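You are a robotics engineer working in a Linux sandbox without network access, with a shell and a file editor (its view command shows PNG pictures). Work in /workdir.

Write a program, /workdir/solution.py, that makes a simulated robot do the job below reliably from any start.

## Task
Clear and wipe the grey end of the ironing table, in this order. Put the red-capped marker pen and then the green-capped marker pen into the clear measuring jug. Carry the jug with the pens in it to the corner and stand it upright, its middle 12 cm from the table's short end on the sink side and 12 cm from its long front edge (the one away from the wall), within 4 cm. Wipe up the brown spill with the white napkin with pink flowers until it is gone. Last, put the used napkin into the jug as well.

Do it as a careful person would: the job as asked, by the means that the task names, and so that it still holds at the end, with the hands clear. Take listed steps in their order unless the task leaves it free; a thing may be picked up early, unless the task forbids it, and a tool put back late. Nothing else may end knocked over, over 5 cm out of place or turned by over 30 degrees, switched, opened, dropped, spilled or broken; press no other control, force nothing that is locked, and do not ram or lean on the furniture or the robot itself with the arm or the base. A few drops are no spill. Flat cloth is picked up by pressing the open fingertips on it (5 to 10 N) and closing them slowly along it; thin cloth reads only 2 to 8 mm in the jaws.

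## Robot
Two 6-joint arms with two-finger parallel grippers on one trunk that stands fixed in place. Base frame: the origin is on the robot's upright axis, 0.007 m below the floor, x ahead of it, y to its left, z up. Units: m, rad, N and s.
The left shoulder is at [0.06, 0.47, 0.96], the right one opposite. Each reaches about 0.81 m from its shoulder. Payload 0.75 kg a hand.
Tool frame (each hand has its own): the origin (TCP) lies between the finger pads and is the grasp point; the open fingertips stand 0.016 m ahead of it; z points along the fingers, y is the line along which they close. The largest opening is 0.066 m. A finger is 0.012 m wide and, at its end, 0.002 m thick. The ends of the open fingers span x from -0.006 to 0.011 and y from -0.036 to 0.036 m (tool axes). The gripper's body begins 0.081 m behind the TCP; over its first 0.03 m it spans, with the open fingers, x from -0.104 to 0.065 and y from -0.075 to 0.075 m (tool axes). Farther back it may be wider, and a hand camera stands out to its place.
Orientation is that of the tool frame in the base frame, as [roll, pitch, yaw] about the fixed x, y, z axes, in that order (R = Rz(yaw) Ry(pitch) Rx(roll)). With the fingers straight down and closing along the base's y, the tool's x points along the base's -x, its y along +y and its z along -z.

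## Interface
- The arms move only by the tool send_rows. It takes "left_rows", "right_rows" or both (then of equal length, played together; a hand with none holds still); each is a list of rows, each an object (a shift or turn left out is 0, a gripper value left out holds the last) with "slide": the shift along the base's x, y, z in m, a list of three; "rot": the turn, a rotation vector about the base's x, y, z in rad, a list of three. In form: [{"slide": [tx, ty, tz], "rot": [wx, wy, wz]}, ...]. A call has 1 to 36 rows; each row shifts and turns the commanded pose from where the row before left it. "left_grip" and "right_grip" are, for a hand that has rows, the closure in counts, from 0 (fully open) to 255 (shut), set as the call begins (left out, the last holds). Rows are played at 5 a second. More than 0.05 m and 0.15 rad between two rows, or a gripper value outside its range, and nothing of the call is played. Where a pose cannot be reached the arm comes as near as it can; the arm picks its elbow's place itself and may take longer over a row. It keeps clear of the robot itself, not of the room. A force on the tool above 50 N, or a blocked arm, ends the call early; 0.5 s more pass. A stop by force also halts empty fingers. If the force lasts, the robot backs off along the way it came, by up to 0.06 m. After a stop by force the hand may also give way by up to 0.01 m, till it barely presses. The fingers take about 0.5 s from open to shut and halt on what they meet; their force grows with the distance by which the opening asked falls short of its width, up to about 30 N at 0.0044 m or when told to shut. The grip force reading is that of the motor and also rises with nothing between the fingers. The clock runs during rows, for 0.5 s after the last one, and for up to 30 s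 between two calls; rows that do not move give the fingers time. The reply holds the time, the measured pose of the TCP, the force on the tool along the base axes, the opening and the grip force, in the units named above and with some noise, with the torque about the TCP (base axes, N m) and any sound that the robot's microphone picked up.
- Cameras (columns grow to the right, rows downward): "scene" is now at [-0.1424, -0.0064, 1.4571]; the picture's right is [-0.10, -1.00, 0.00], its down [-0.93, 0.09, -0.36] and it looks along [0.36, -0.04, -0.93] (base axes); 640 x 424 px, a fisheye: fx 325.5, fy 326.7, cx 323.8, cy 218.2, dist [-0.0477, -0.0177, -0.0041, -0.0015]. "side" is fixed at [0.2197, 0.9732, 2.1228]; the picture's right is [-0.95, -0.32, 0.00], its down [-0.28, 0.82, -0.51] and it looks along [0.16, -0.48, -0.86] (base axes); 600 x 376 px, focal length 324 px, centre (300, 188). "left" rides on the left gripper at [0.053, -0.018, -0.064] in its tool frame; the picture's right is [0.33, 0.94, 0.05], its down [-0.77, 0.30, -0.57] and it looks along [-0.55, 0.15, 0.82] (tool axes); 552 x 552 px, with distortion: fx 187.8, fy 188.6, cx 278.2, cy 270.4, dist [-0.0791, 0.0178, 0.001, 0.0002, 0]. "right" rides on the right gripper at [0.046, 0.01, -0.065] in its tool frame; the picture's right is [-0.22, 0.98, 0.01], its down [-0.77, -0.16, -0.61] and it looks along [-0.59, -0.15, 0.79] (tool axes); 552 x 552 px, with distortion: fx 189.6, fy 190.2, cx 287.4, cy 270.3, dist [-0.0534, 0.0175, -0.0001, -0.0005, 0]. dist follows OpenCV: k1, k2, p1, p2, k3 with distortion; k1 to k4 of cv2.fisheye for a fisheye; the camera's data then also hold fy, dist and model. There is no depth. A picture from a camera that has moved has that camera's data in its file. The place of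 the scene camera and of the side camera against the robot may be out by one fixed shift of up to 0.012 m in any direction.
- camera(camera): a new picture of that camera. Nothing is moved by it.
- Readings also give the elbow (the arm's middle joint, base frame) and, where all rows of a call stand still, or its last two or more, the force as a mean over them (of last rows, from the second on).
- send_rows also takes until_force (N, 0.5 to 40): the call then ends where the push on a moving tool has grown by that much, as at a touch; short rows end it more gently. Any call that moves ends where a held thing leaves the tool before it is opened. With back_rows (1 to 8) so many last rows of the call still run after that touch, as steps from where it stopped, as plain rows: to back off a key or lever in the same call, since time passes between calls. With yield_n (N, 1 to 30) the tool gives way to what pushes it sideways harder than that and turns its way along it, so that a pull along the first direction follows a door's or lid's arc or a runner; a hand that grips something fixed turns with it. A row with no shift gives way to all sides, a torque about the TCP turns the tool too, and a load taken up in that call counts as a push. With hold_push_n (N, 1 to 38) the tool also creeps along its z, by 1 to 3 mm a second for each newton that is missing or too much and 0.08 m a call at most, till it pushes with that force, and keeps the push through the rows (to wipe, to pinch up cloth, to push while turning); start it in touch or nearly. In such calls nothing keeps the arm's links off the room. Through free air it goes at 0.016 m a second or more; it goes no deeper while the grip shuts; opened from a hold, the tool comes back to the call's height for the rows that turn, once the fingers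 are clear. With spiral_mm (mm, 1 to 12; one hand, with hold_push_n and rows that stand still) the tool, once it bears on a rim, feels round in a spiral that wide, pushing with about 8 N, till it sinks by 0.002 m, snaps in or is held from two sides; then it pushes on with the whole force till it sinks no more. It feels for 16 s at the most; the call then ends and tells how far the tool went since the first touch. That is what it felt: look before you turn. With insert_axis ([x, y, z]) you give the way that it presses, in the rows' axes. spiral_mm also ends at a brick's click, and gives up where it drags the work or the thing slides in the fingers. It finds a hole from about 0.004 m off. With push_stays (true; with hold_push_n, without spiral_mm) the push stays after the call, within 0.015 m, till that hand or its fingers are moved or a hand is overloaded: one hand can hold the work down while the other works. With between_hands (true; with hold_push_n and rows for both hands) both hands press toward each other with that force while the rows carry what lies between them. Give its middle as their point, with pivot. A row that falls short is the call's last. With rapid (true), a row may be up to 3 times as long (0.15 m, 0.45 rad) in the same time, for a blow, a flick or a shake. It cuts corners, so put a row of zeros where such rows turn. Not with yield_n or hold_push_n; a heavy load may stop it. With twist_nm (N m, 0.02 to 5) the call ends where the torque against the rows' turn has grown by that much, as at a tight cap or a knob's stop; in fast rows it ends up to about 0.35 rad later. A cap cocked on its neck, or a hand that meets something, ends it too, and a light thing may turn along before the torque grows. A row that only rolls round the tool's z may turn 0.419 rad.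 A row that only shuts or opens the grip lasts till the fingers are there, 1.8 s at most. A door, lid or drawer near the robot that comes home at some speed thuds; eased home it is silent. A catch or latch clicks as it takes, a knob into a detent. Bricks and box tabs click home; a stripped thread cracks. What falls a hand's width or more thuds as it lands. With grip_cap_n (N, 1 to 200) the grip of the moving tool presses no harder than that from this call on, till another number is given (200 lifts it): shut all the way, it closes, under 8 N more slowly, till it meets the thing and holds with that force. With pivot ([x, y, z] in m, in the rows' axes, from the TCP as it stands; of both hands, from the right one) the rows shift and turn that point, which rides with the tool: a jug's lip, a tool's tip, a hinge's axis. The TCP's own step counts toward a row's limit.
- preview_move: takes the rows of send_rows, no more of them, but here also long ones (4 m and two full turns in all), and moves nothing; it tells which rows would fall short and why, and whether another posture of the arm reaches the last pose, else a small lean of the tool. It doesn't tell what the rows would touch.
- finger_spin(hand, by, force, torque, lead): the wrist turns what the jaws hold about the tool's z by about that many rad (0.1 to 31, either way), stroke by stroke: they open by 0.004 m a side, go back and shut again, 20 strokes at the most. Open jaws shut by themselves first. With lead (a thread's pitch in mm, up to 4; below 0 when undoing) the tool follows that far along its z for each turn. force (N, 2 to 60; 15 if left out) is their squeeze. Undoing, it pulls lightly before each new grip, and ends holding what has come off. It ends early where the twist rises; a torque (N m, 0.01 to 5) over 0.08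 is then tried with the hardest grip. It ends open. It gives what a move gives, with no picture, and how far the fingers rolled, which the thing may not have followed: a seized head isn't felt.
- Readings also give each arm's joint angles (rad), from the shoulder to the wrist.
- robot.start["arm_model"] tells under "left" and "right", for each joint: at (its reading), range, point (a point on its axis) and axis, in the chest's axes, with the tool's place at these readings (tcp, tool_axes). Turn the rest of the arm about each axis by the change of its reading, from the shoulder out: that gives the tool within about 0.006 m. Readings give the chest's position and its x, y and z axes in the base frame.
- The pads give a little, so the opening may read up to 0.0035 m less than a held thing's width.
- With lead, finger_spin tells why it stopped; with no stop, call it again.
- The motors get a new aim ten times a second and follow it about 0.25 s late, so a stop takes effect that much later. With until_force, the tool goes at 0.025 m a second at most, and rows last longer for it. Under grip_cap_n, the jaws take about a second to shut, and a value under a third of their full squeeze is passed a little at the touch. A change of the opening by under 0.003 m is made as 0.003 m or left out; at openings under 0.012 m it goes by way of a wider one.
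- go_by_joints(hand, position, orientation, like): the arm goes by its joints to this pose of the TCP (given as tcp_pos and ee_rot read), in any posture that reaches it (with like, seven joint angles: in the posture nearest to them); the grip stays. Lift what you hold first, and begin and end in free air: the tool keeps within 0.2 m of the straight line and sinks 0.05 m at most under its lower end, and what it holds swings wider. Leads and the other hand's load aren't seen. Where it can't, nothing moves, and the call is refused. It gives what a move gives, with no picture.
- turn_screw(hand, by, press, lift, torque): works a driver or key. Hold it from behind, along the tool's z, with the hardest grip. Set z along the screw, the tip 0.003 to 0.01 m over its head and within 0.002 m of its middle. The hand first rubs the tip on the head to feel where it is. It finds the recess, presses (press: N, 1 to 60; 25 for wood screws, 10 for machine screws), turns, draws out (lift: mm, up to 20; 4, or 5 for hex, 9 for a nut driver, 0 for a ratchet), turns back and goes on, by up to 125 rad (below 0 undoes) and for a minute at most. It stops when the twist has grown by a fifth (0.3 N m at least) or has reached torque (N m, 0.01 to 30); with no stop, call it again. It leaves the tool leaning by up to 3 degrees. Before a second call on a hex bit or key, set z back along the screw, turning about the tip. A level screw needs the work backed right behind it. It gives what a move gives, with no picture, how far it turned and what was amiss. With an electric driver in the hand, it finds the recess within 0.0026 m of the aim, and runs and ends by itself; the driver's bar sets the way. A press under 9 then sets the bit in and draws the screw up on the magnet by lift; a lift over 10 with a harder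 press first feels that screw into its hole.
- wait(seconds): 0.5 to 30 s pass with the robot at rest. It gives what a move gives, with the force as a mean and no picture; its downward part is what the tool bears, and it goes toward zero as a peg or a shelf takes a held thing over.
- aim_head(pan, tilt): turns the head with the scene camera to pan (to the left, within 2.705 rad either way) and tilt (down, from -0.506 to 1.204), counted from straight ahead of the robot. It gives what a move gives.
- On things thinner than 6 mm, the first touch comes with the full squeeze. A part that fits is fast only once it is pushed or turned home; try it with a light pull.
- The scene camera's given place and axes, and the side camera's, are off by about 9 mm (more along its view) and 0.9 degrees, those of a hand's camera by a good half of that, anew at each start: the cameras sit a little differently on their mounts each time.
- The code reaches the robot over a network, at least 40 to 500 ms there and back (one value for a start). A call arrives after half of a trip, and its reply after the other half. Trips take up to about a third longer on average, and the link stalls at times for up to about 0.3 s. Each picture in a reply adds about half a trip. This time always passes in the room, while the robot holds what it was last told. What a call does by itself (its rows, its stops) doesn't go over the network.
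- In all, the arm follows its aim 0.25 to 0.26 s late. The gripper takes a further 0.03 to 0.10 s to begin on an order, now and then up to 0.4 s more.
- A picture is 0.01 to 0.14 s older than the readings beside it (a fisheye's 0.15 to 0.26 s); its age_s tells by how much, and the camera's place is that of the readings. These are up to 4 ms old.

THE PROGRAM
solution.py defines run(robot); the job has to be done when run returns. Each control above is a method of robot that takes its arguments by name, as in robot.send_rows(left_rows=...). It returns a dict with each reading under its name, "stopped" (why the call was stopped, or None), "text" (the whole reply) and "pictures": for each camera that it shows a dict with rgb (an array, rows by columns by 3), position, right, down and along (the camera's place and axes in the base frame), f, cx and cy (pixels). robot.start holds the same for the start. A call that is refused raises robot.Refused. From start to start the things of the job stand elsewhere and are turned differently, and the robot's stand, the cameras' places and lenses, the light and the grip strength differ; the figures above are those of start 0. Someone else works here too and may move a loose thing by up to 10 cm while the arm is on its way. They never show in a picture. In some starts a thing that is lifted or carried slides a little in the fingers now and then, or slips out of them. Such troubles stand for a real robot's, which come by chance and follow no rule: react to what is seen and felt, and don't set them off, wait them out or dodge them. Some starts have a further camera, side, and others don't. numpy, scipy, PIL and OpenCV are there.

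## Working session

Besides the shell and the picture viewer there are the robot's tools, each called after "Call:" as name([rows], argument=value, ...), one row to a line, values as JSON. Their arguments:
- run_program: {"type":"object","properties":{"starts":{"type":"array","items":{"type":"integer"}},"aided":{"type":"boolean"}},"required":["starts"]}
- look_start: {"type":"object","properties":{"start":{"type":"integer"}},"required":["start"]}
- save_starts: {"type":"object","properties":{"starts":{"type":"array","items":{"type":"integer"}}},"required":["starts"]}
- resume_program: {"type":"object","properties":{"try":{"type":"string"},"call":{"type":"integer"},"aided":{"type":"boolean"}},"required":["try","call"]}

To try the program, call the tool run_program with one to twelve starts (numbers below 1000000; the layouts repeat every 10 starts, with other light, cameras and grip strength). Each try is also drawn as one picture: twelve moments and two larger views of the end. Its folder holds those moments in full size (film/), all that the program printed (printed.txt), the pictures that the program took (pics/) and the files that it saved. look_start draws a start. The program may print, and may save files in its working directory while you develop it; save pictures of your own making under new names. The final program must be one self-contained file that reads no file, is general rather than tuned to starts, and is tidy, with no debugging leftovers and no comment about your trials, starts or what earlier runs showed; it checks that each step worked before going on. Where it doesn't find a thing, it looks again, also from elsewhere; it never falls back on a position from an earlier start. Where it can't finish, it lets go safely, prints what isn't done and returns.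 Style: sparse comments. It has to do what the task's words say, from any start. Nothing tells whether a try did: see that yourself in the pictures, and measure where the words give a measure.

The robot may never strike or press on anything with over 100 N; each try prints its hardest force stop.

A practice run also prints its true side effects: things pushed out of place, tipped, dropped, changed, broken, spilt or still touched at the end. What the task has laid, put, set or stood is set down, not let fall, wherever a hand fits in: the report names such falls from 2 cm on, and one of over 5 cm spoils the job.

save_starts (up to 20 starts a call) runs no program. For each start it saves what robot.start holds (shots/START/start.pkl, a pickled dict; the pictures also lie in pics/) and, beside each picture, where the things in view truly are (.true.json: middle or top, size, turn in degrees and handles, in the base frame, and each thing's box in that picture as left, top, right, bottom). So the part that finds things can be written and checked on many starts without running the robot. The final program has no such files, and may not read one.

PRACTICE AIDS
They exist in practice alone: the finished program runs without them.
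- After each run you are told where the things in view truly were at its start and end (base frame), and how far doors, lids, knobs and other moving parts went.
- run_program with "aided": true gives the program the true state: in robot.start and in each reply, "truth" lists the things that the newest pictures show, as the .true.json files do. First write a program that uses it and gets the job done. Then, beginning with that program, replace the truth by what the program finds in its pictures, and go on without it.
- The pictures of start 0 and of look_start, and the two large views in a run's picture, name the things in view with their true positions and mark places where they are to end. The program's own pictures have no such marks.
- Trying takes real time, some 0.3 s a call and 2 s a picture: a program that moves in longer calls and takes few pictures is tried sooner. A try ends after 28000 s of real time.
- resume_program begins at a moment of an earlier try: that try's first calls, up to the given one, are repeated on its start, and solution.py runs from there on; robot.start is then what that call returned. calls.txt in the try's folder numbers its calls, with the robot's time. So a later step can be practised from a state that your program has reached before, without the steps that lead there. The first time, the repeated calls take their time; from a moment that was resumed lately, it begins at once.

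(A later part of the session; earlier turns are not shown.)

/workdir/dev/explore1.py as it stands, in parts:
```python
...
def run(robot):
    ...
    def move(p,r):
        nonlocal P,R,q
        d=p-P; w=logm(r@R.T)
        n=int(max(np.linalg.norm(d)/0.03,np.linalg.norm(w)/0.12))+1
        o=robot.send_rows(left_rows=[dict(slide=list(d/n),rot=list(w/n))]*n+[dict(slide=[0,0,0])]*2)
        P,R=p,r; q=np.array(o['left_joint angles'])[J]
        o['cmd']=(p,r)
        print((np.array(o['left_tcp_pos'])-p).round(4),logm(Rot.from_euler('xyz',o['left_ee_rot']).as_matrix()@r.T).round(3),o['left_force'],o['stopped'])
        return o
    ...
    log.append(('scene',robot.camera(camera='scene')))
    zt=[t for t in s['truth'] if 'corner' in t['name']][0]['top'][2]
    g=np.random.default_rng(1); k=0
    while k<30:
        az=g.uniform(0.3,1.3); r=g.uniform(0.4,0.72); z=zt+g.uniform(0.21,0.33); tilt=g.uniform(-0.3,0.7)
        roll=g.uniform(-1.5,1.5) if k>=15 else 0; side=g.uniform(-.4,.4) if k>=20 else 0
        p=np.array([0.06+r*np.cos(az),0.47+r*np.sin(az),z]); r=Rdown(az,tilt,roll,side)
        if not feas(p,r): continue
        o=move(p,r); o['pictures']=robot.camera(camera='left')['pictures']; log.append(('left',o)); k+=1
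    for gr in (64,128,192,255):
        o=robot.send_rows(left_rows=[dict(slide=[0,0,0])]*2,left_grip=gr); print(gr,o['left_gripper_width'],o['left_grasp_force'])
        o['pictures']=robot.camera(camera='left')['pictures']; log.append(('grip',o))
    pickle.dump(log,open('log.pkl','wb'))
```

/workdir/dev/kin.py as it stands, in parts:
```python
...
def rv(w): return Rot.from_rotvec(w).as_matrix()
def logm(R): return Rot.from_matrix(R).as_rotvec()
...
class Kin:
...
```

View /workdir/dev/m.png

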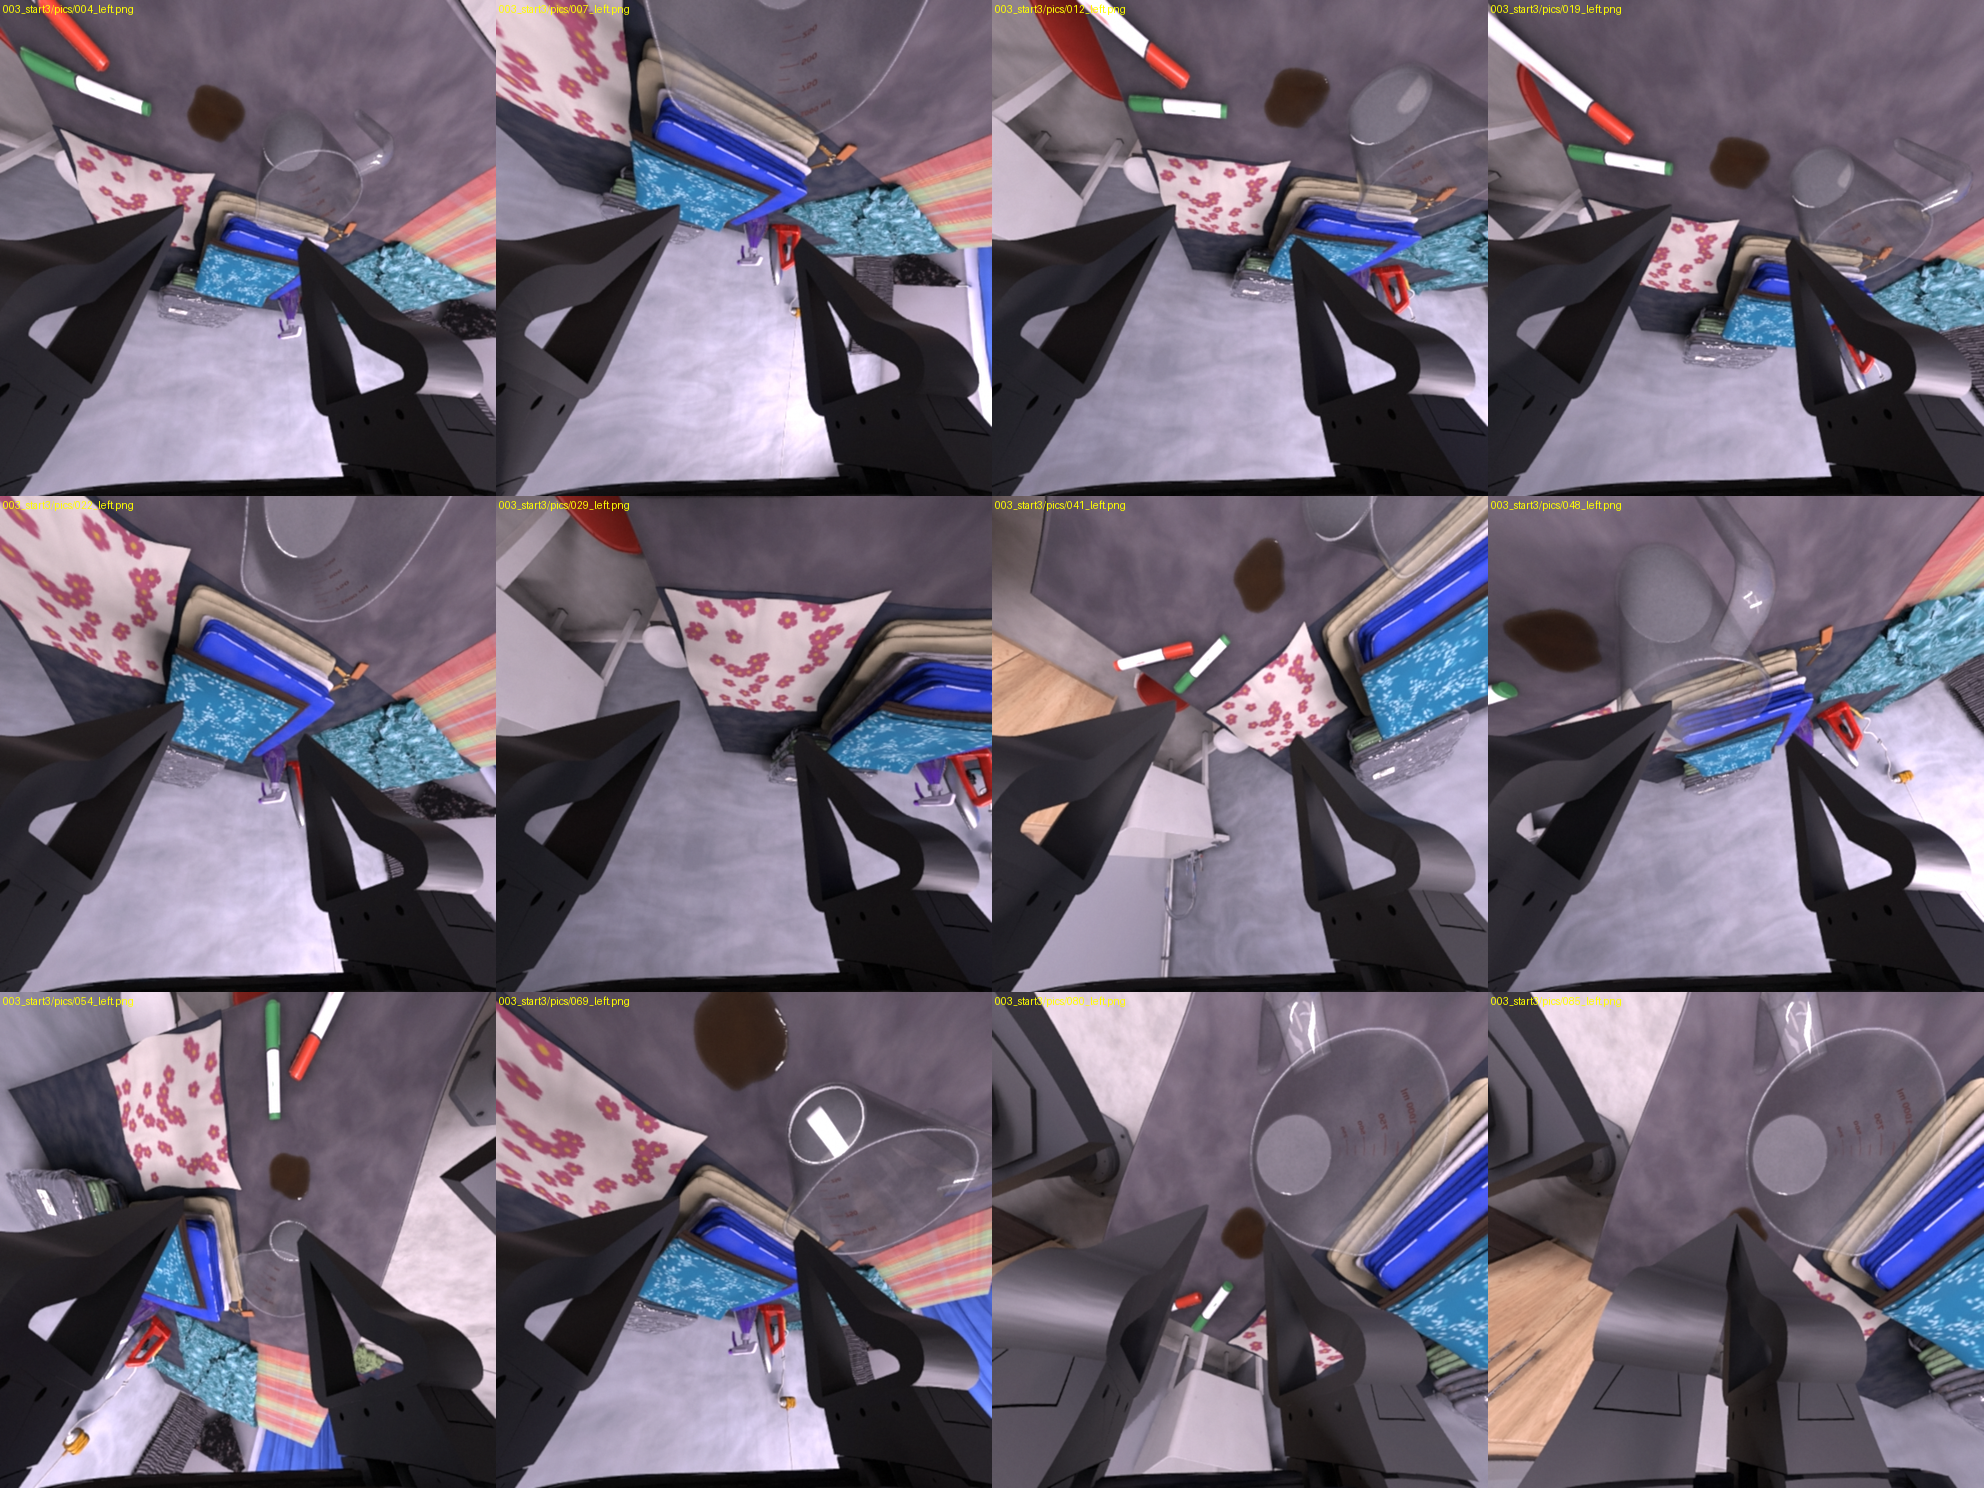

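```bash
cd /workdir; cat > dev/cam.py <<'E'
from kin import *
class Cam:
    def __init__(s,p):
        s.rgb=p['rgb']; s.t=np.array(p['position'],float)
        s.R=Rot.from_matrix(np.array([p['right'],p['down'],p['along']]).T).as_matrix()
        s.f=np.array([p['f'],p.get('fy',p['f'])]); s.c=np.array([p['cx'],p['cy']])
        s.d=np.array(p.get('dist',[0]*5),float); s.fish=p.get('model')=='fisheye'
        s.K=np.array([[s.f[0],0,s.c[0]],[0,s.f[1],s.c[1]],[0,0,1]])
    def pix(s,X):
        z=np.maximum(X[...,2],1e-3); x=X[...,0]/z; y=X[...,1]/z; r2=x*x+y*y; d=s.d
        if s.fish:
            r=np.sqrt(r2)+1e-9; t=np.arctan(r); t2=t*t
            k=t*(1+t2*(d[0]+t2*(d[1]+t2*(d[2]+t2*d[3]))))/r
            return np.stack([x*k,y*k],-1)*s.f+s.c
        k=1+r2*(d[0]+r2*(d[1]+r2*d[4]))
        return np.stack([x*k+2*d[2]*x*y+d[3]*(r2+2*x*x),y*k+d[2]*(r2+2*y*y)+2*d[3]*x*y],-1)*s.f+s.c
    def proj(s,X): return s.pix((np.asarray(X)-s.t)@s.R)
    def rays(s,uv):
        uv=np.asarray(uv,float).reshape(-1,1,2)
        if s.fish: n=cv2.fisheye.undistortPoints(uv,s.K,s.d)
        else: n=cv2.undistortPointsIter(uv,s.K,s.d,None,None,(3,30,1e-6))
        v=np.c_[n[:,0],np.ones(len(n))]; return v/np.linalg.norm(v,axis=1)[:,None]
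    def ortho(s,z,x0=-0.1,y0=0.35,w=1.15,res=0.0015,img=None):
        n=int(w/res); gx,gy=np.meshgrid(x0+res*np.arange(n),y0+w-res*np.arange(n))
        G=np.stack([gx,gy,0*gx+z],-1); uv=s.proj(G).clip(-10,2000).astype(np.float32)
        return cv2.remap(s.rgb if img is None else img,uv,None,cv2.INTER_CUBIC),G,uv
E
cat > dev/ba1.py <<'E'
import sys,pickle; sys.path.insert(0,'dev')
from cam import *
from scipy.optimize import least_squares
import scipy.sparse as sp
np.set_printoptions(precision=4,suppress=True,linewidth=180)
d=sys.argv[1]; log=pickle.load(open(d+'/log.pkl','rb')); s=log[0][1]; K=Kin(s)
zt=[t for t in s['truth'] if 'corner' in t['name']][0]['top'][2]
O=[o for k,o in log if k=='left']; C=[Cam(o['pictures']['left']) for o in O]
med=np.percentile(np.array([c.rgb.max(2) for c in C]),70,axis=0)
free=cv2.erode((med>85).astype(np.uint8)*255,np.ones((15,15)))
C.append(Cam(log[1][1]['pictures']['scene'])); C.append(Cam(s['pictures']['side']))
sift=cv2.SIFT_create(contrastThreshold=0.015)
F=[]
for i,c in enumerate(C):
    im,G,uv=c.ortho(zt); m=c.ortho(zt,img=free if i<len(O) else np.full(c.rgb.shape[:2],255,np.uint8))[0]
    kp,de=sift.detectAndCompute(cv2.cvtColor(im,cv2.COLOR_RGB2GRAY),cv2.erode(m,np.ones((9,9))))
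    p=np.array([k.pt for k in kp],np.float32)-0.25
    X=np.c_[G[0,0,0]+p[:,0]*.0015,G[0,0,1]-p[:,1]*.0015,0*p[:,0]+zt]
    F.append((c.proj(X),de,X,np.array([k.angle for k in kp]),np.array([k.size for k in kp])))
bf=cv2.BFMatcher(); M=[]
for i in range(len(C)):
  for j in range(i):
    ms=np.array([(a.queryIdx,a.trainIdx) for a,b in bf.knnMatch(F[i][1],F[j][1],2) if a.distance<0.75*b.distance]).reshape(-1,2)
    if len(ms)<12: continue
    a,b=ms.T; ok=(np.abs((F[i][3][a]-F[j][3][b]+180)%360-180)<25)&(np.linalg.norm(F[i][2][a]-F[j][2][b],axis=1)<0.25)&(F[i][4][a]<25)
    a,b=a[ok],b[ok]
    if len(a)<12: continue
    ra=C[i].rays(F[i][0][a]); rb=C[j].rays(F[j][0][b])
    E,inl=cv2.findEssentialMat(ra[:,:2]/ra[:,2:],rb[:,:2]/rb[:,2:],np.eye(3),cv2.RANSAC,0.999,1.5/190)
    if inl is None or inl.sum()<12: continue
    M+= [((i,x),(j,y)) for x,y,k in zip(a,b,inl[:,0]) if k]
par={}
def find(x):
    while par.setdefault(x,x)!=x: x=par[x]
    return x
for a,b in M: par[find(a)]=find(b)
T={}
for x in list(par): T.setdefault(find(x),[]).append(x)
T=[t for t in T.values() if len(t)>=3 and len({a for a,b in t})==len(t)]
ci=np.array([a for t in T for a,b in t]); pi=np.array([k for k,t in enumerate(T) for _ in t]); uv=np.array([F[a][0][b] for t in T for a,b in t])
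ray=np.array([C[a].rays(u)[0] for a,u in zip(ci,uv)])
print(len(T),len(ci),np.bincount(ci))
Rs=np.array([c.R for c in C]); ts=np.array([c.t for c in C]); n=len(C)
X=np.array([np.mean([F[a][2][b] for a,b in t],0) for t in T])
R0,t0=Rs.copy(),ts.copy()
sig=np.array([[.06]*3+[.012]*3]*(n-2)+[[.01]*3+[.007]*3]*2).ravel()
def skew(v):
    S=np.zeros(v.shape[:-1]+(3,3)); S[...,0,1]=-v[...,2];S[...,0,2]=v[...,1];S[...,1,2]=-v[...,0]; return S-np.swapaxes(S,-1,-2)
X0=X.copy()
for it in range(60):
    D=X[pi]-ts[ci]; L=np.linalg.norm(D,axis=1); u=D/L[:,None]; w=np.einsum('nij,nj->ni',Rs[ci],ray)
    r=u-w; e=np.linalg.norm(r,axis=1); sc=max(0.003,0.1*0.85**it); W=1/np.sqrt(1+(e/sc)**2)/0.003
    P=(np.eye(3)-u[:,:,None]*u[:,None])/L[:,None,None]
    Jb=np.concatenate([skew(w),-P,P],2)*W[:,None,None]
    cols=np.concatenate([6*ci[:,None]+np.arange(6),6*n+3*pi[:,None]+np.arange(3)],1)
    Jm=sp.csr_matrix((Jb.ravel(),(np.repeat(np.arange(3*len(ci)),9),np.repeat(cols,3,0).ravel())),shape=(3*len(ci),6*n+3*len(T)))
    x=np.c_[logm(Rs@R0.transpose(0,2,1)),ts-t0].ravel()
    pr=np.r_[1/sig**2,np.full(3*len(T),1/0.3**2)]
    H=Jm.T@Jm+sp.diags(pr); g=Jm.T@(r*W[:,None]).ravel()+pr*np.r_[x,(X-X0).ravel()]
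    dx=-sp.linalg.spsolve(H.tocsc(),g); dc=dx[:6*n].reshape(n,6)
    Rs=rv(dc[:,:3])@Rs; ts=ts+dc[:,3:]; X=X+dx[6*n:].reshape(-1,3).clip(-.05,.05)
print('resid px',np.percentile(e*190,[50,75,90]))
pickle.dump(dict(Rs=Rs,ts=ts,R0=R0,t0=t0,X=X,ci=ci,pi=pi,ray=ray,e=e),open(d+'/ba.pkl','wb'))
ok=np.abs(X[:,2]-zt)<0.04
for it in range(20):
    A=np.c_[X[:,0]-.5,X[:,1]-.8,np.ones(len(X))]; pl=np.linalg.lstsq(A[ok],X[ok,2],rcond=None)[0]; ok=np.abs(A@pl-X[:,2])<max(0.003,0.03*.7**it)
print('plane',pl,zt,ok.sum())
for i in range(n):
    print(i,np.degrees(logm(Rs[i]@R0[i].T)).round(1),((ts[i]-t0[i])*1000).round(0),(np.array(O[i]['left_joint angles'])[J].round(2) if i<len(O) else ''))
E
time python3 dev/ba1.py runs/003_start3
```

```text
2156 16400 [ 655  713  598  453  330  444  459  938  423  820  510  669  867  527 1014  693  331  268  202  402  724  550  448  170  312  497  538  446  751  133   74  441]
resid px [0.1278 0.2375 0.4383]
plane [ 0.0071 -0.0145  0.8225] 0.827 634
0 [ 2.6  1.8 -1.3] [-1.  2. -3.] [-0.85  0.03  1.34  0.    1.55 -0.01]
1 [ 2.4  2.9 -1.7] [-1. -2. -7.] [-1.05  0.02  1.57  0.    0.87 -0.01]
2 [ 1.9  3.  -1.1] [-0. -3. -7.] [-1.14  0.46  0.87  0.01  1.37 -0.01]
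3 [ 3.4  0.8 -1.5] [ 0.  4. -3.] [-0.59 -0.1   1.58  0.01  1.25 -0.02]
4 [ 1.9  2.9 -1.9] [-1. -2. -6.] [-1.14  0.22  1.32  0.01  1.26 -0.02]
5 [ 1.5  2.2 -0.8] [ 2. -1. -4.] [-1.14  0.41  0.74  0.    2.12 -0.01]
6 [ 2.9  1.2 -2. ] [ 1.  3. -2.] [-0.71  0.08  1.48  0.01  1.48 -0.02]
7 [ 2.3  2.1 -0.4] [-0. -1. -5.] [-0.96  0.57  0.48  0.    1.75 -0.02]
8 [ 3.2  0.8 -1.7] [ 2.  3. -2.] [-0.6   0.33  1.14  0.01  1.42 -0.01]
9 [ 2.4  1.5 -0.7] [ 1.  2. -2.] [-0.83  0.34  0.8   0.    1.9  -0.01]
10 [ 3.7  0.6 -1.8] [ 3.  3. -3.] [-0.5   0.23  1.37  0.01  1.02 -0.01]
11 [ 3.   2.  -1.9] [ 0.  0. -5.] [-0.82  0.09  1.55  0.01  0.89 -0.01]
12 [ 2.4  2.1 -1.3] [ 0. -0. -4.] [-0.95  0.47  0.85  0.01  1.62 -0.01]
13 [ 2.4  2.8 -2. ] [ 0. -3. -7.] [-1.06  0.27  1.38  0.01  0.92 -0.02]
14 [ 2.5  1.8 -0.7] [-0.  0. -4.] [-0.87  0.47  0.7   0.    1.67 -0.01]
15 [ 3.3  0.3 -1. ] [ 4. 10.  2.] [-0.57  0.14  1.12  0.02  1.67 -0.84]
16 [ 3.2 -0.3 -1.4] [11. 12.  5.] [-0.49  0.29  1.06  0.02  1.67 -1.38]
17 [ 2.9 -0.5 -1.4] [7. 6. 1.] [-0.34  0.45  0.88  0.01  2.01 -0.31]
18 [ 2.4  2.9 -2.4] [-2.  3. -1.] [-1.14 -0.16  1.95  0.03  0.72 -0.8 ]
19 [ 3.   0.4 -1.7] [ 7. 12.  1.] [-0.65  0.28  1.13  0.01  1.72 -1.13]
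20 [ 2.4  1.5 -1.1] [ 5. -6. -5.] [-0.88  0.08  1.26  0.34  1.54  1.07]
21 [ 2.3  1.3 -1.8] [ 9. -8. -2.] [-0.65  0.06  1.4  -0.28  1.41  1.48]
22 [ 3.5 -0.1 -1.8] [ 4.  6. -1.] [-0.38  0.14  1.39  0.01  1.37 -0.18]
23 [ 1.3  2.7 -1.4] [-1.  1. -9.] [-1.44  0.35  1.1   0.34  1.99 -0.53]
24 [ 3.6 -0.5 -1.7] [ 7. 12. -1.] [-0.47  0.03  1.55  0.22  1.33 -1.03]
25 [ 2.6  1.7 -1.9] [ 4. -6. -3.] [-0.66  0.45  1.06 -0.36  1.2   0.74]
26 [ 2.5  1.6 -1.9] [ 2. -3. -3.] [-0.78  0.39  1.1  -0.1   1.49  0.39]
27 [ 3.   0.5 -2.1] [ 3. -1.  2.] [-0.36  0.07  1.49 -0.43  1.33  0.5 ]
28 [ 2.4  1.2 -0.6] [ 3. -3. -5.] [-0.78  0.48  0.65  0.18  1.85  0.68]
29 [ 2.5  1.1 -2.4] [10. 11.  1.] [-0.84  0.29  1.28 -0.16  1.72 -1.41]
30 [-1.4 -0.9 -0. ] [ 5.  5. -4.] 
31 [-0.5 -0.7 -0.3] [ 2. 16. -3.] 
real	0m34.983s
user	0m37.726s
sys	0m2.179s
```

```bash
cd /workdir; (python3 dev/ba1.py runs/003_start0 | sed -n '2,4p' & python3 dev/ba1.py runs/003_start6 | sed -n '2,4p'; wait); cat > dev/fit1.py <<'E'
import sys,pickle; sys.path.insert(0,'dev')
from cam import *
from scipy.optimize import least_squares
np.set_printoptions(precision=2,suppress=True,linewidth=180)
for d in sys.argv[1:]:
    log=pickle.load(open(d+'/log.pkl','rb')); s=log[0][1]; K=Kin(s); B=pickle.load(open(d+'/ba.pkl','rb'))
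    O=[o for k,o in log if k=='left']; n=len(O)
    Q=np.array([o['left_joint angles'] for o in O])[:,J]
    P=np.array([o['left_tcp_pos'] for o in O]); R=Rot.from_euler('xyz',[o['left_ee_rot'] for o in O]).as_matrix()
    mt=np.einsum('nji,nj->ni',R,B['t0'][:n]-P); print(d,'mount',mt.mean(0)*1e3,mt.std(0)*1e3,'fk err',np.std([K.fk(q)[0]-p for q,p in zip(Q,P)],0)*1e3)
    fk=[K.fk(q,True) for q in Q]
    sg=np.sign(np.diff(np.vstack([K.at,Q]),axis=0))
    def grav(f):
        p,_,_,A,Pt=f; ms=[(1,(Pt[1]+Pt[2])/2,.8),(2,(Pt[2]+Pt[4])/2,.8),(5,(Pt[4]+p)/2,.9)]
        return np.array([sum(np.cross(c-Pt[j],[0,0,-9.8*m])@A[j] for l,c,m in ms if l>=j) for j in range(6)])
    G=np.array([grav(f) for f in fk])
    cnt=np.bincount(B['ci'])[:n]; good=cnt>100
    def res(x,use,prior=True):
        x=x*use; out=[]
        for i in range(n):
            p,r=K.fk(Q[i]+x[:6]+x[19:25]*G[i]+x[25:31]*sg[i]); dR=r@fk[i][1].T
            Rc=dR@R[i]@rv(x[6:9])@R[i].T@B['R0'][i]; tc=P[i]+p-fk[i][0]+dR@R[i]@(mt[i]+x[9:12])
            g=rv(x[12:15]); c=np.array([.4,.8,1.])
            out.append(np.r_[logm(g@B['Rs'][i]@Rc.T)/.002,(c+g@(B['ts'][i]-c)*(1+x[18])+x[15:18]-tc)/.0007]*good[i])
        out=np.array(out)
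        return np.r_[out.ravel(),x/np.r_[[.01]*3,[.05]*3,[.006]*3,[.003]*3,[1]*7,[.02]*12]] if prior else out
    for name,use in (('off',np.r_[np.ones(19),np.zeros(12)]),('grav',np.r_[np.ones(25),np.zeros(6)]),('all',np.ones(31))):
        x=least_squares(res,np.zeros(31),args=(use,),x_scale=.01,method='lm').x*use; r=res(x,use,False)
        print(name,'rms deg',np.degrees(r[:,:3].std(0)*.002),'mm',r[:,3:].std(0)*.7)
        print('  off',np.degrees(x[:6]),'cam',np.degrees(x[6:9]),x[9:12]*1e3,'gauge',np.degrees(x[12:15]),x[15:19]*1e3)
        if name!='off':print('  grav',np.degrees(x[19:25]),'lash',np.degrees(x[25:31]))
E
python3 dev/fit1.py runs/003_start{0,3,6}
```

```text
resid px [0.1511 0.2729 0.5383]
plane [0.0039 0.0176 0.7386] 0.738 527
0 [-1.4 -0.5 -3.2] [-2. 10.  3.] [-0.61  0.6   0.74  0.    1.7  -0.  ]
resid px [0.1694 0.3029 0.5792]
plane [-0.017  -0.0134  0.7494] 0.755 711
0 [-0.9 -3.9  0.9] [ 1.  1. -2.] [-0.61  0.65  0.58  0.    1.8   0.  ]
runs/003_start0 mount [ 52.52 -18.49 -63.28] [0.22 0.15 0.25] fk err [0.33 0.28 0.41]
off rms deg [0.08 0.07 0.08] mm [0.97 0.92 0.54]
  off [-0.   -0.5  -0.44  2.62 -4.14  1.34] cam [ 0.11 -0.21 -0.06] [ 0.32  3.7  -6.75] gauge [ 1.43 -2.05 -0.17] [10.89  5.23 12.    9.29]
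grav rms deg [0.07 0.08 0.08] mm [0.96 0.93 0.53]
  off [-0.   -0.58 -0.59  2.61 -4.1   1.35] cam [ 0.12 -0.21 -0.06] [ 0.26  3.71 -6.94] gauge [ 1.44 -2.06 -0.17] [10.8   5.19 12.49  9.25]
  grav [ 0.    0.01  0.04 -0.2  -0.16 -0.  ] lash [0. 0. 0. 0. 0. 0.]
all rms deg [0.07 0.07 0.08] mm [0.96 0.91 0.53]
  off [-0.   -0.63 -0.57  2.62 -4.09  1.34] cam [ 0.11 -0.21 -0.06] [ 0.29  3.72 -6.94] gauge [ 1.45 -2.07 -0.17] [10.74  5.1  12.71  9.39]
  grav [ 0.    0.01  0.04 -0.24 -0.16 -0.01] lash [ 0.01 -0.   -0.01 -0.01 -0.01  0.02]
runs/003_start3 mount [ 50.82 -16.64 -62.65] [0.14 0.15 0.16] fk err [0.28 0.18 0.43]
off rms deg [0.04 0.06 0.05] mm [0.37 0.3  0.6 ]
  off [-0.01  0.07 -0.34 -3.37 -1.1  -1.52] cam [-0.44  0.19 -0.05] [ 6.61  4.49 -5.45] gauge [0.91 0.47 0.71] [-15.19   7.91   7.88  -2.64]
grav rms deg [0.05 0.05 0.05] mm [0.35 0.29 0.56]
  off [-0.01  0.05  0.37 -3.37 -1.11 -1.53] cam [-0.43  0.18 -0.05] [ 6.67  4.46 -5.58] gauge [0.91 0.47 0.7 ] [-15.42   7.6    8.31  -3.53]
  grav [ 0.   -0.   -0.17  0.04  0.16  0.  ] lash [0. 0. 0. 0. 0. 0.]
all rms deg [0.05 0.05 0.05] mm [0.34 0.3  0.54]
  off [-0.01  0.13  0.23 -3.35 -1.12 -1.53] cam [-0.43  0.17 -0.05] [ 6.6   4.46 -5.55] gauge [0.9  0.45 0.7 ] [-15.28   7.6    8.28  -3.9 ]
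  grav [ 0.   -0.01 -0.14  0.07  0.21  0.  ] lash [-0.01  0.01 -0.    0.01  0.03 -0.  ]
runs/003_start6 mount [ 46.99 -14.01 -67.47] [0.17 0.19 0.14] fk err [0.29 0.26 0.29]
off rms deg [0.03 0.05 0.05] mm [0.42 0.2  0.44]
  off [-0.    0.51 -0.04  2.08  0.84 -3.77] cam [-0.21 -0.16  0.03] [ 5.32  0.63 -7.84] gauge [-0.35  0.54 -0.99] [ -4.04 -13.04   0.43   6.34]
grav rms deg [0.04 0.05 0.05] mm [0.41 0.21 0.43]
  off [-0.01  0.52  0.02  2.08  0.86 -3.79] cam [-0.19 -0.17  0.04] [ 5.29  0.56 -7.9 ] gauge [-0.36  0.54 -1.01] [ -4.04 -13.09   0.38   6.4 ]
  grav [ 0.    0.   -0.01  0.19 -0.09  0.01] lash [0. 0. 0. 0. 0. 0.]
all rms deg [0.04 0.05 0.05] mm [0.41 0.21 0.43]
  off [-0.    0.54  0.02  2.08  0.84 -3.79] cam [-0.19 -0.17  0.04] [ 5.27  0.55 -7.9 ] gauge [-0.36  0.55 -1.01] [ -4.04 -13.11   0.33   6.25]
  grav [ 0.   -0.   -0.01  0.19 -0.09  0.  ] lash [-0.   -0.   -0.01  0.    0.    0.01]
```

```bash
cd /workdir; cat > dev/tips.py <<'E'
import sys,pickle; sys.path.insert(0,'dev')
from cam import *
cal={0:([0.11,-0.21,-0.06],[0.32,3.7,-6.75]),3:([-0.44,0.19,-0.05],[6.61,4.49,-5.45]),6:([-0.21,-0.16,0.03],[5.32,0.63,-7.84])}
rows=[]
for st in cal:
    log=pickle.load(open(f'runs/003_start{st}/log.pkl','rb')); row=[]
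    for k in (-5,-3,-1):
        o=log[k][1]; c=Cam(o['pictures']['left']); R=Rot.from_euler('xyz',o['left_ee_rot']).as_matrix()
        mt=R.T@(c.t-o['left_tcp_pos']); mR=R.T@c.R; w=o['left_gripper_width']/2
        im=cv2.resize((255*(c.rgb[190:330,170:380]/255)**.6).astype(np.uint8),None,fx=3,fy=3,interpolation=cv2.INTER_CUBIC)
        pts=np.array([[x,y,.016] for y in(-w,w) for x in(-.002,.002)])
        for col,(t,r) in (((255,0,0),(mt,mR)),((0,255,0),(mt+np.array(cal[st][1])/1e3,rv(np.radians(cal[st][0]))@mR))):
            for u in c.pix((pts-t)@r): cv2.circle(im,tuple(((u-[170,190]+.5)*3).astype(int)),2,col,-1)
        row.append(im)
    rows.append(np.hstack(row))
cv2.imwrite('dev/m.png',np.vstack(rows)[...,::-1])
E
python3 dev/tips.py
```

```text
(no output)
```

View /workdir/dev/m.png

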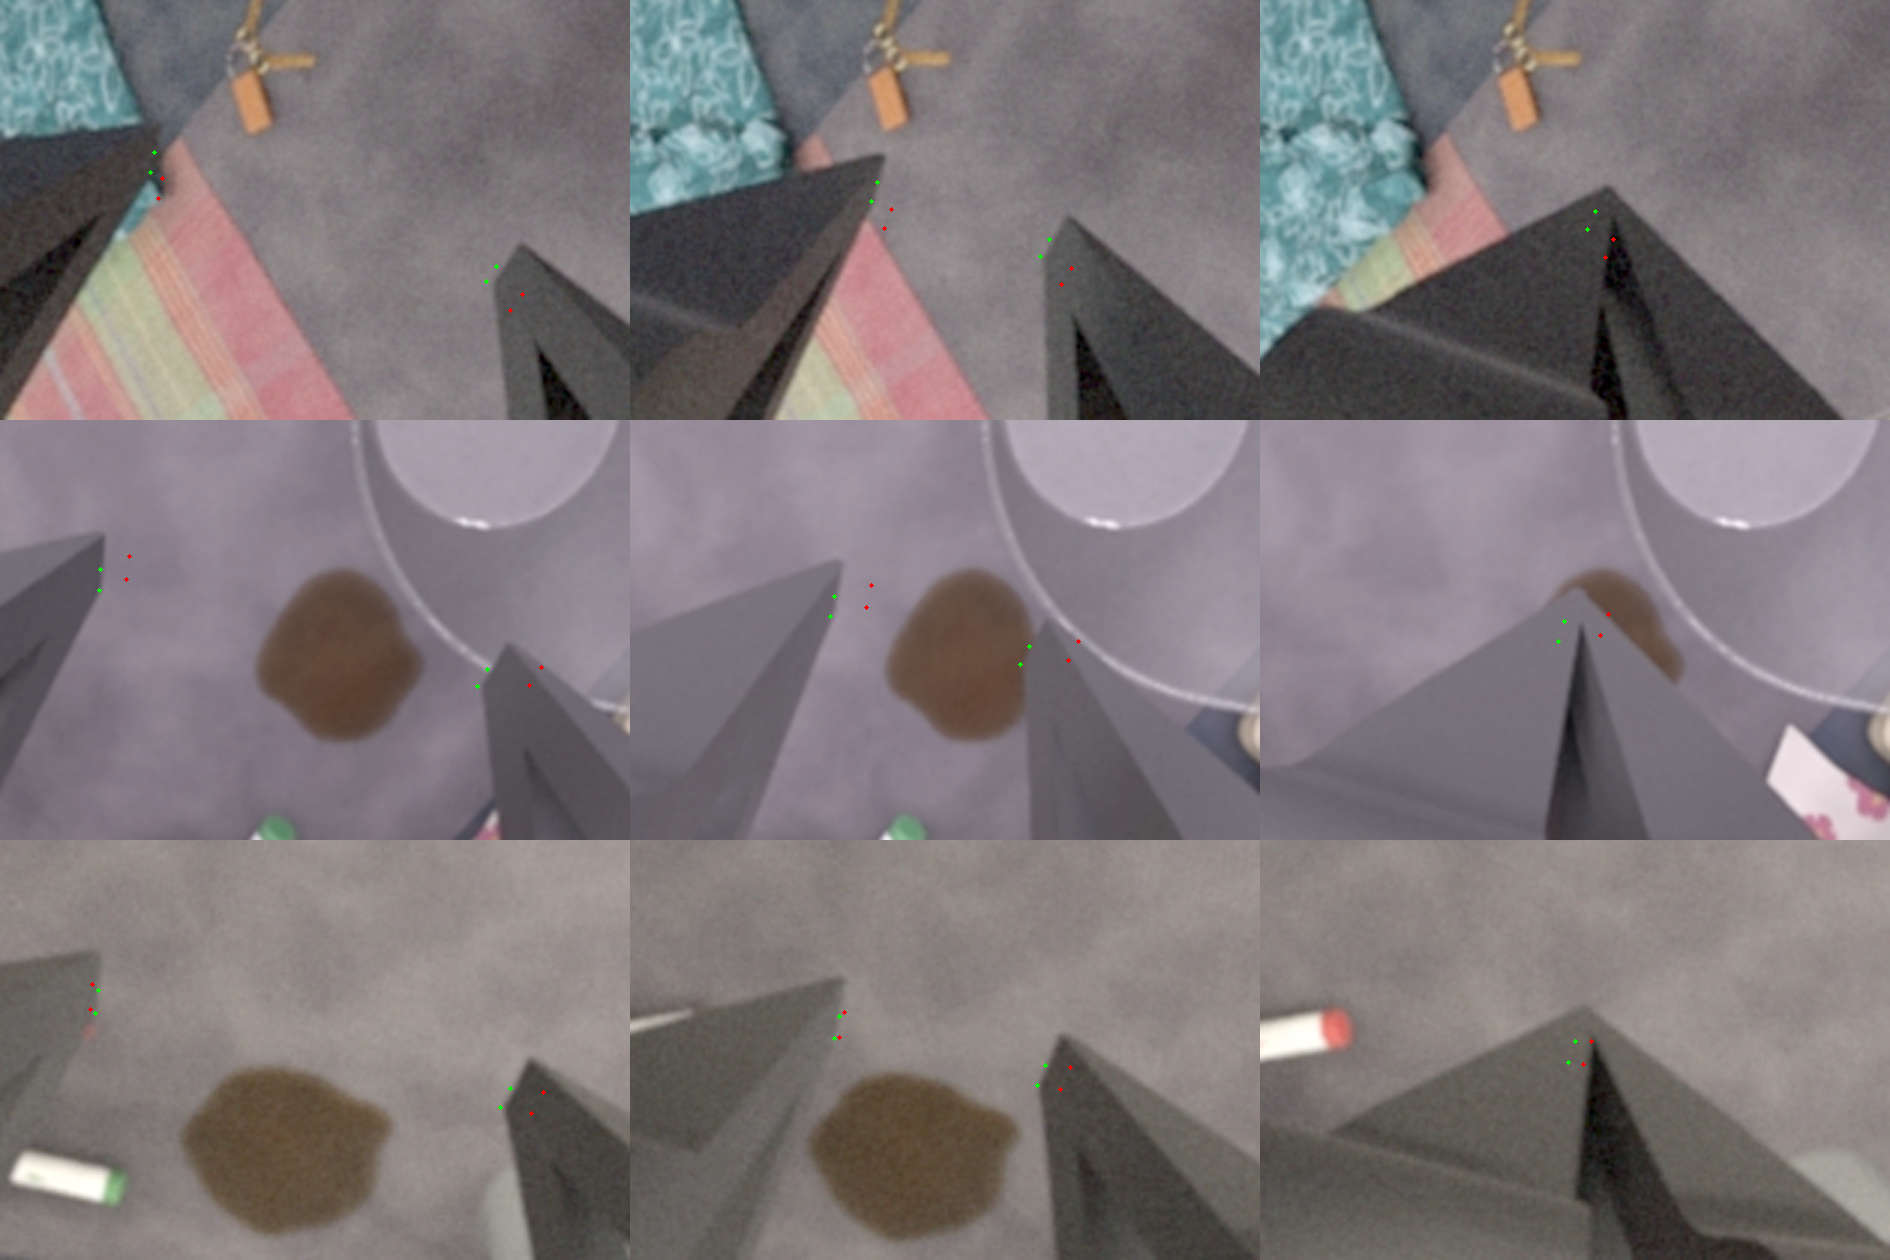

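```bash
cd /workdir; cat > dev/shape.py <<'E'
import sys,pickle; sys.path.insert(0,'dev')
from cam import *
cal={0:([0.11,-0.21,-0.06],[0.32,3.7,-6.75]),3:([-0.44,0.19,-0.05],[6.61,4.49,-5.45]),6:([-0.21,-0.16,0.03],[5.32,0.63,-7.84])}
SEC=[(0.016,-0.003,0.009,0.002),(-0.015,-0.012,0.013,0.016),(-0.036,-0.018,0.015,0.026),(-0.05,-0.021,0.015,0.026),(-0.075,-0.021,0.015,0.026)]
row=[]
for st,k in ((3,-5),(3,-3),(3,-1)):
    log=pickle.load(open(f'runs/003_start{st}/log.pkl','rb'))
    o=log[k][1]; c=Cam(o['pictures']['left']); R=Rot.from_euler('xyz',o['left_ee_rot']).as_matrix()
    mt=R.T@(c.t-o['left_tcp_pos']); mR=R.T@c.R; w=o['left_gripper_width']/2
    im=(255*(c.rgb/255)**.6).astype(np.uint8); t,r=(mt+np.array(cal[st][1])/1e3,rv(np.radians(cal[st][0]))@mR)
    for sg in(-1,1):
        for z,x0,x1,th in SEC:
            q=np.array([[x0,sg*w,z],[x1,sg*w,z],[x1,sg*(w+th),z],[x0,sg*(w+th),z]])
            cv2.polylines(im,[c.pix((q-t)@r).clip(-2000,2000).astype(np.int32)],True,(0,255,0),1)
    row.append(im)
r2=[]
for st in (5,3,6,7):
    s=pickle.load(open(f'shots/{st}/start.pkl','rb')); c=Cam(s['pictures']['side']); u=c.proj(np.array(s['left_tcp_pos'])+[0,0,.07])
    im=cv2.getRectSubPix(c.rgb,(92,92),tuple(u)); r2.append(cv2.resize((255*(im/255)**.5).astype(np.uint8),(414,414),interpolation=cv2.INTER_CUBIC))
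cv2.imwrite('dev/m.png',np.vstack([np.hstack(row),np.hstack(r2)])[...,::-1])
E
python3 dev/shape.py
```

```text
(no output)
```

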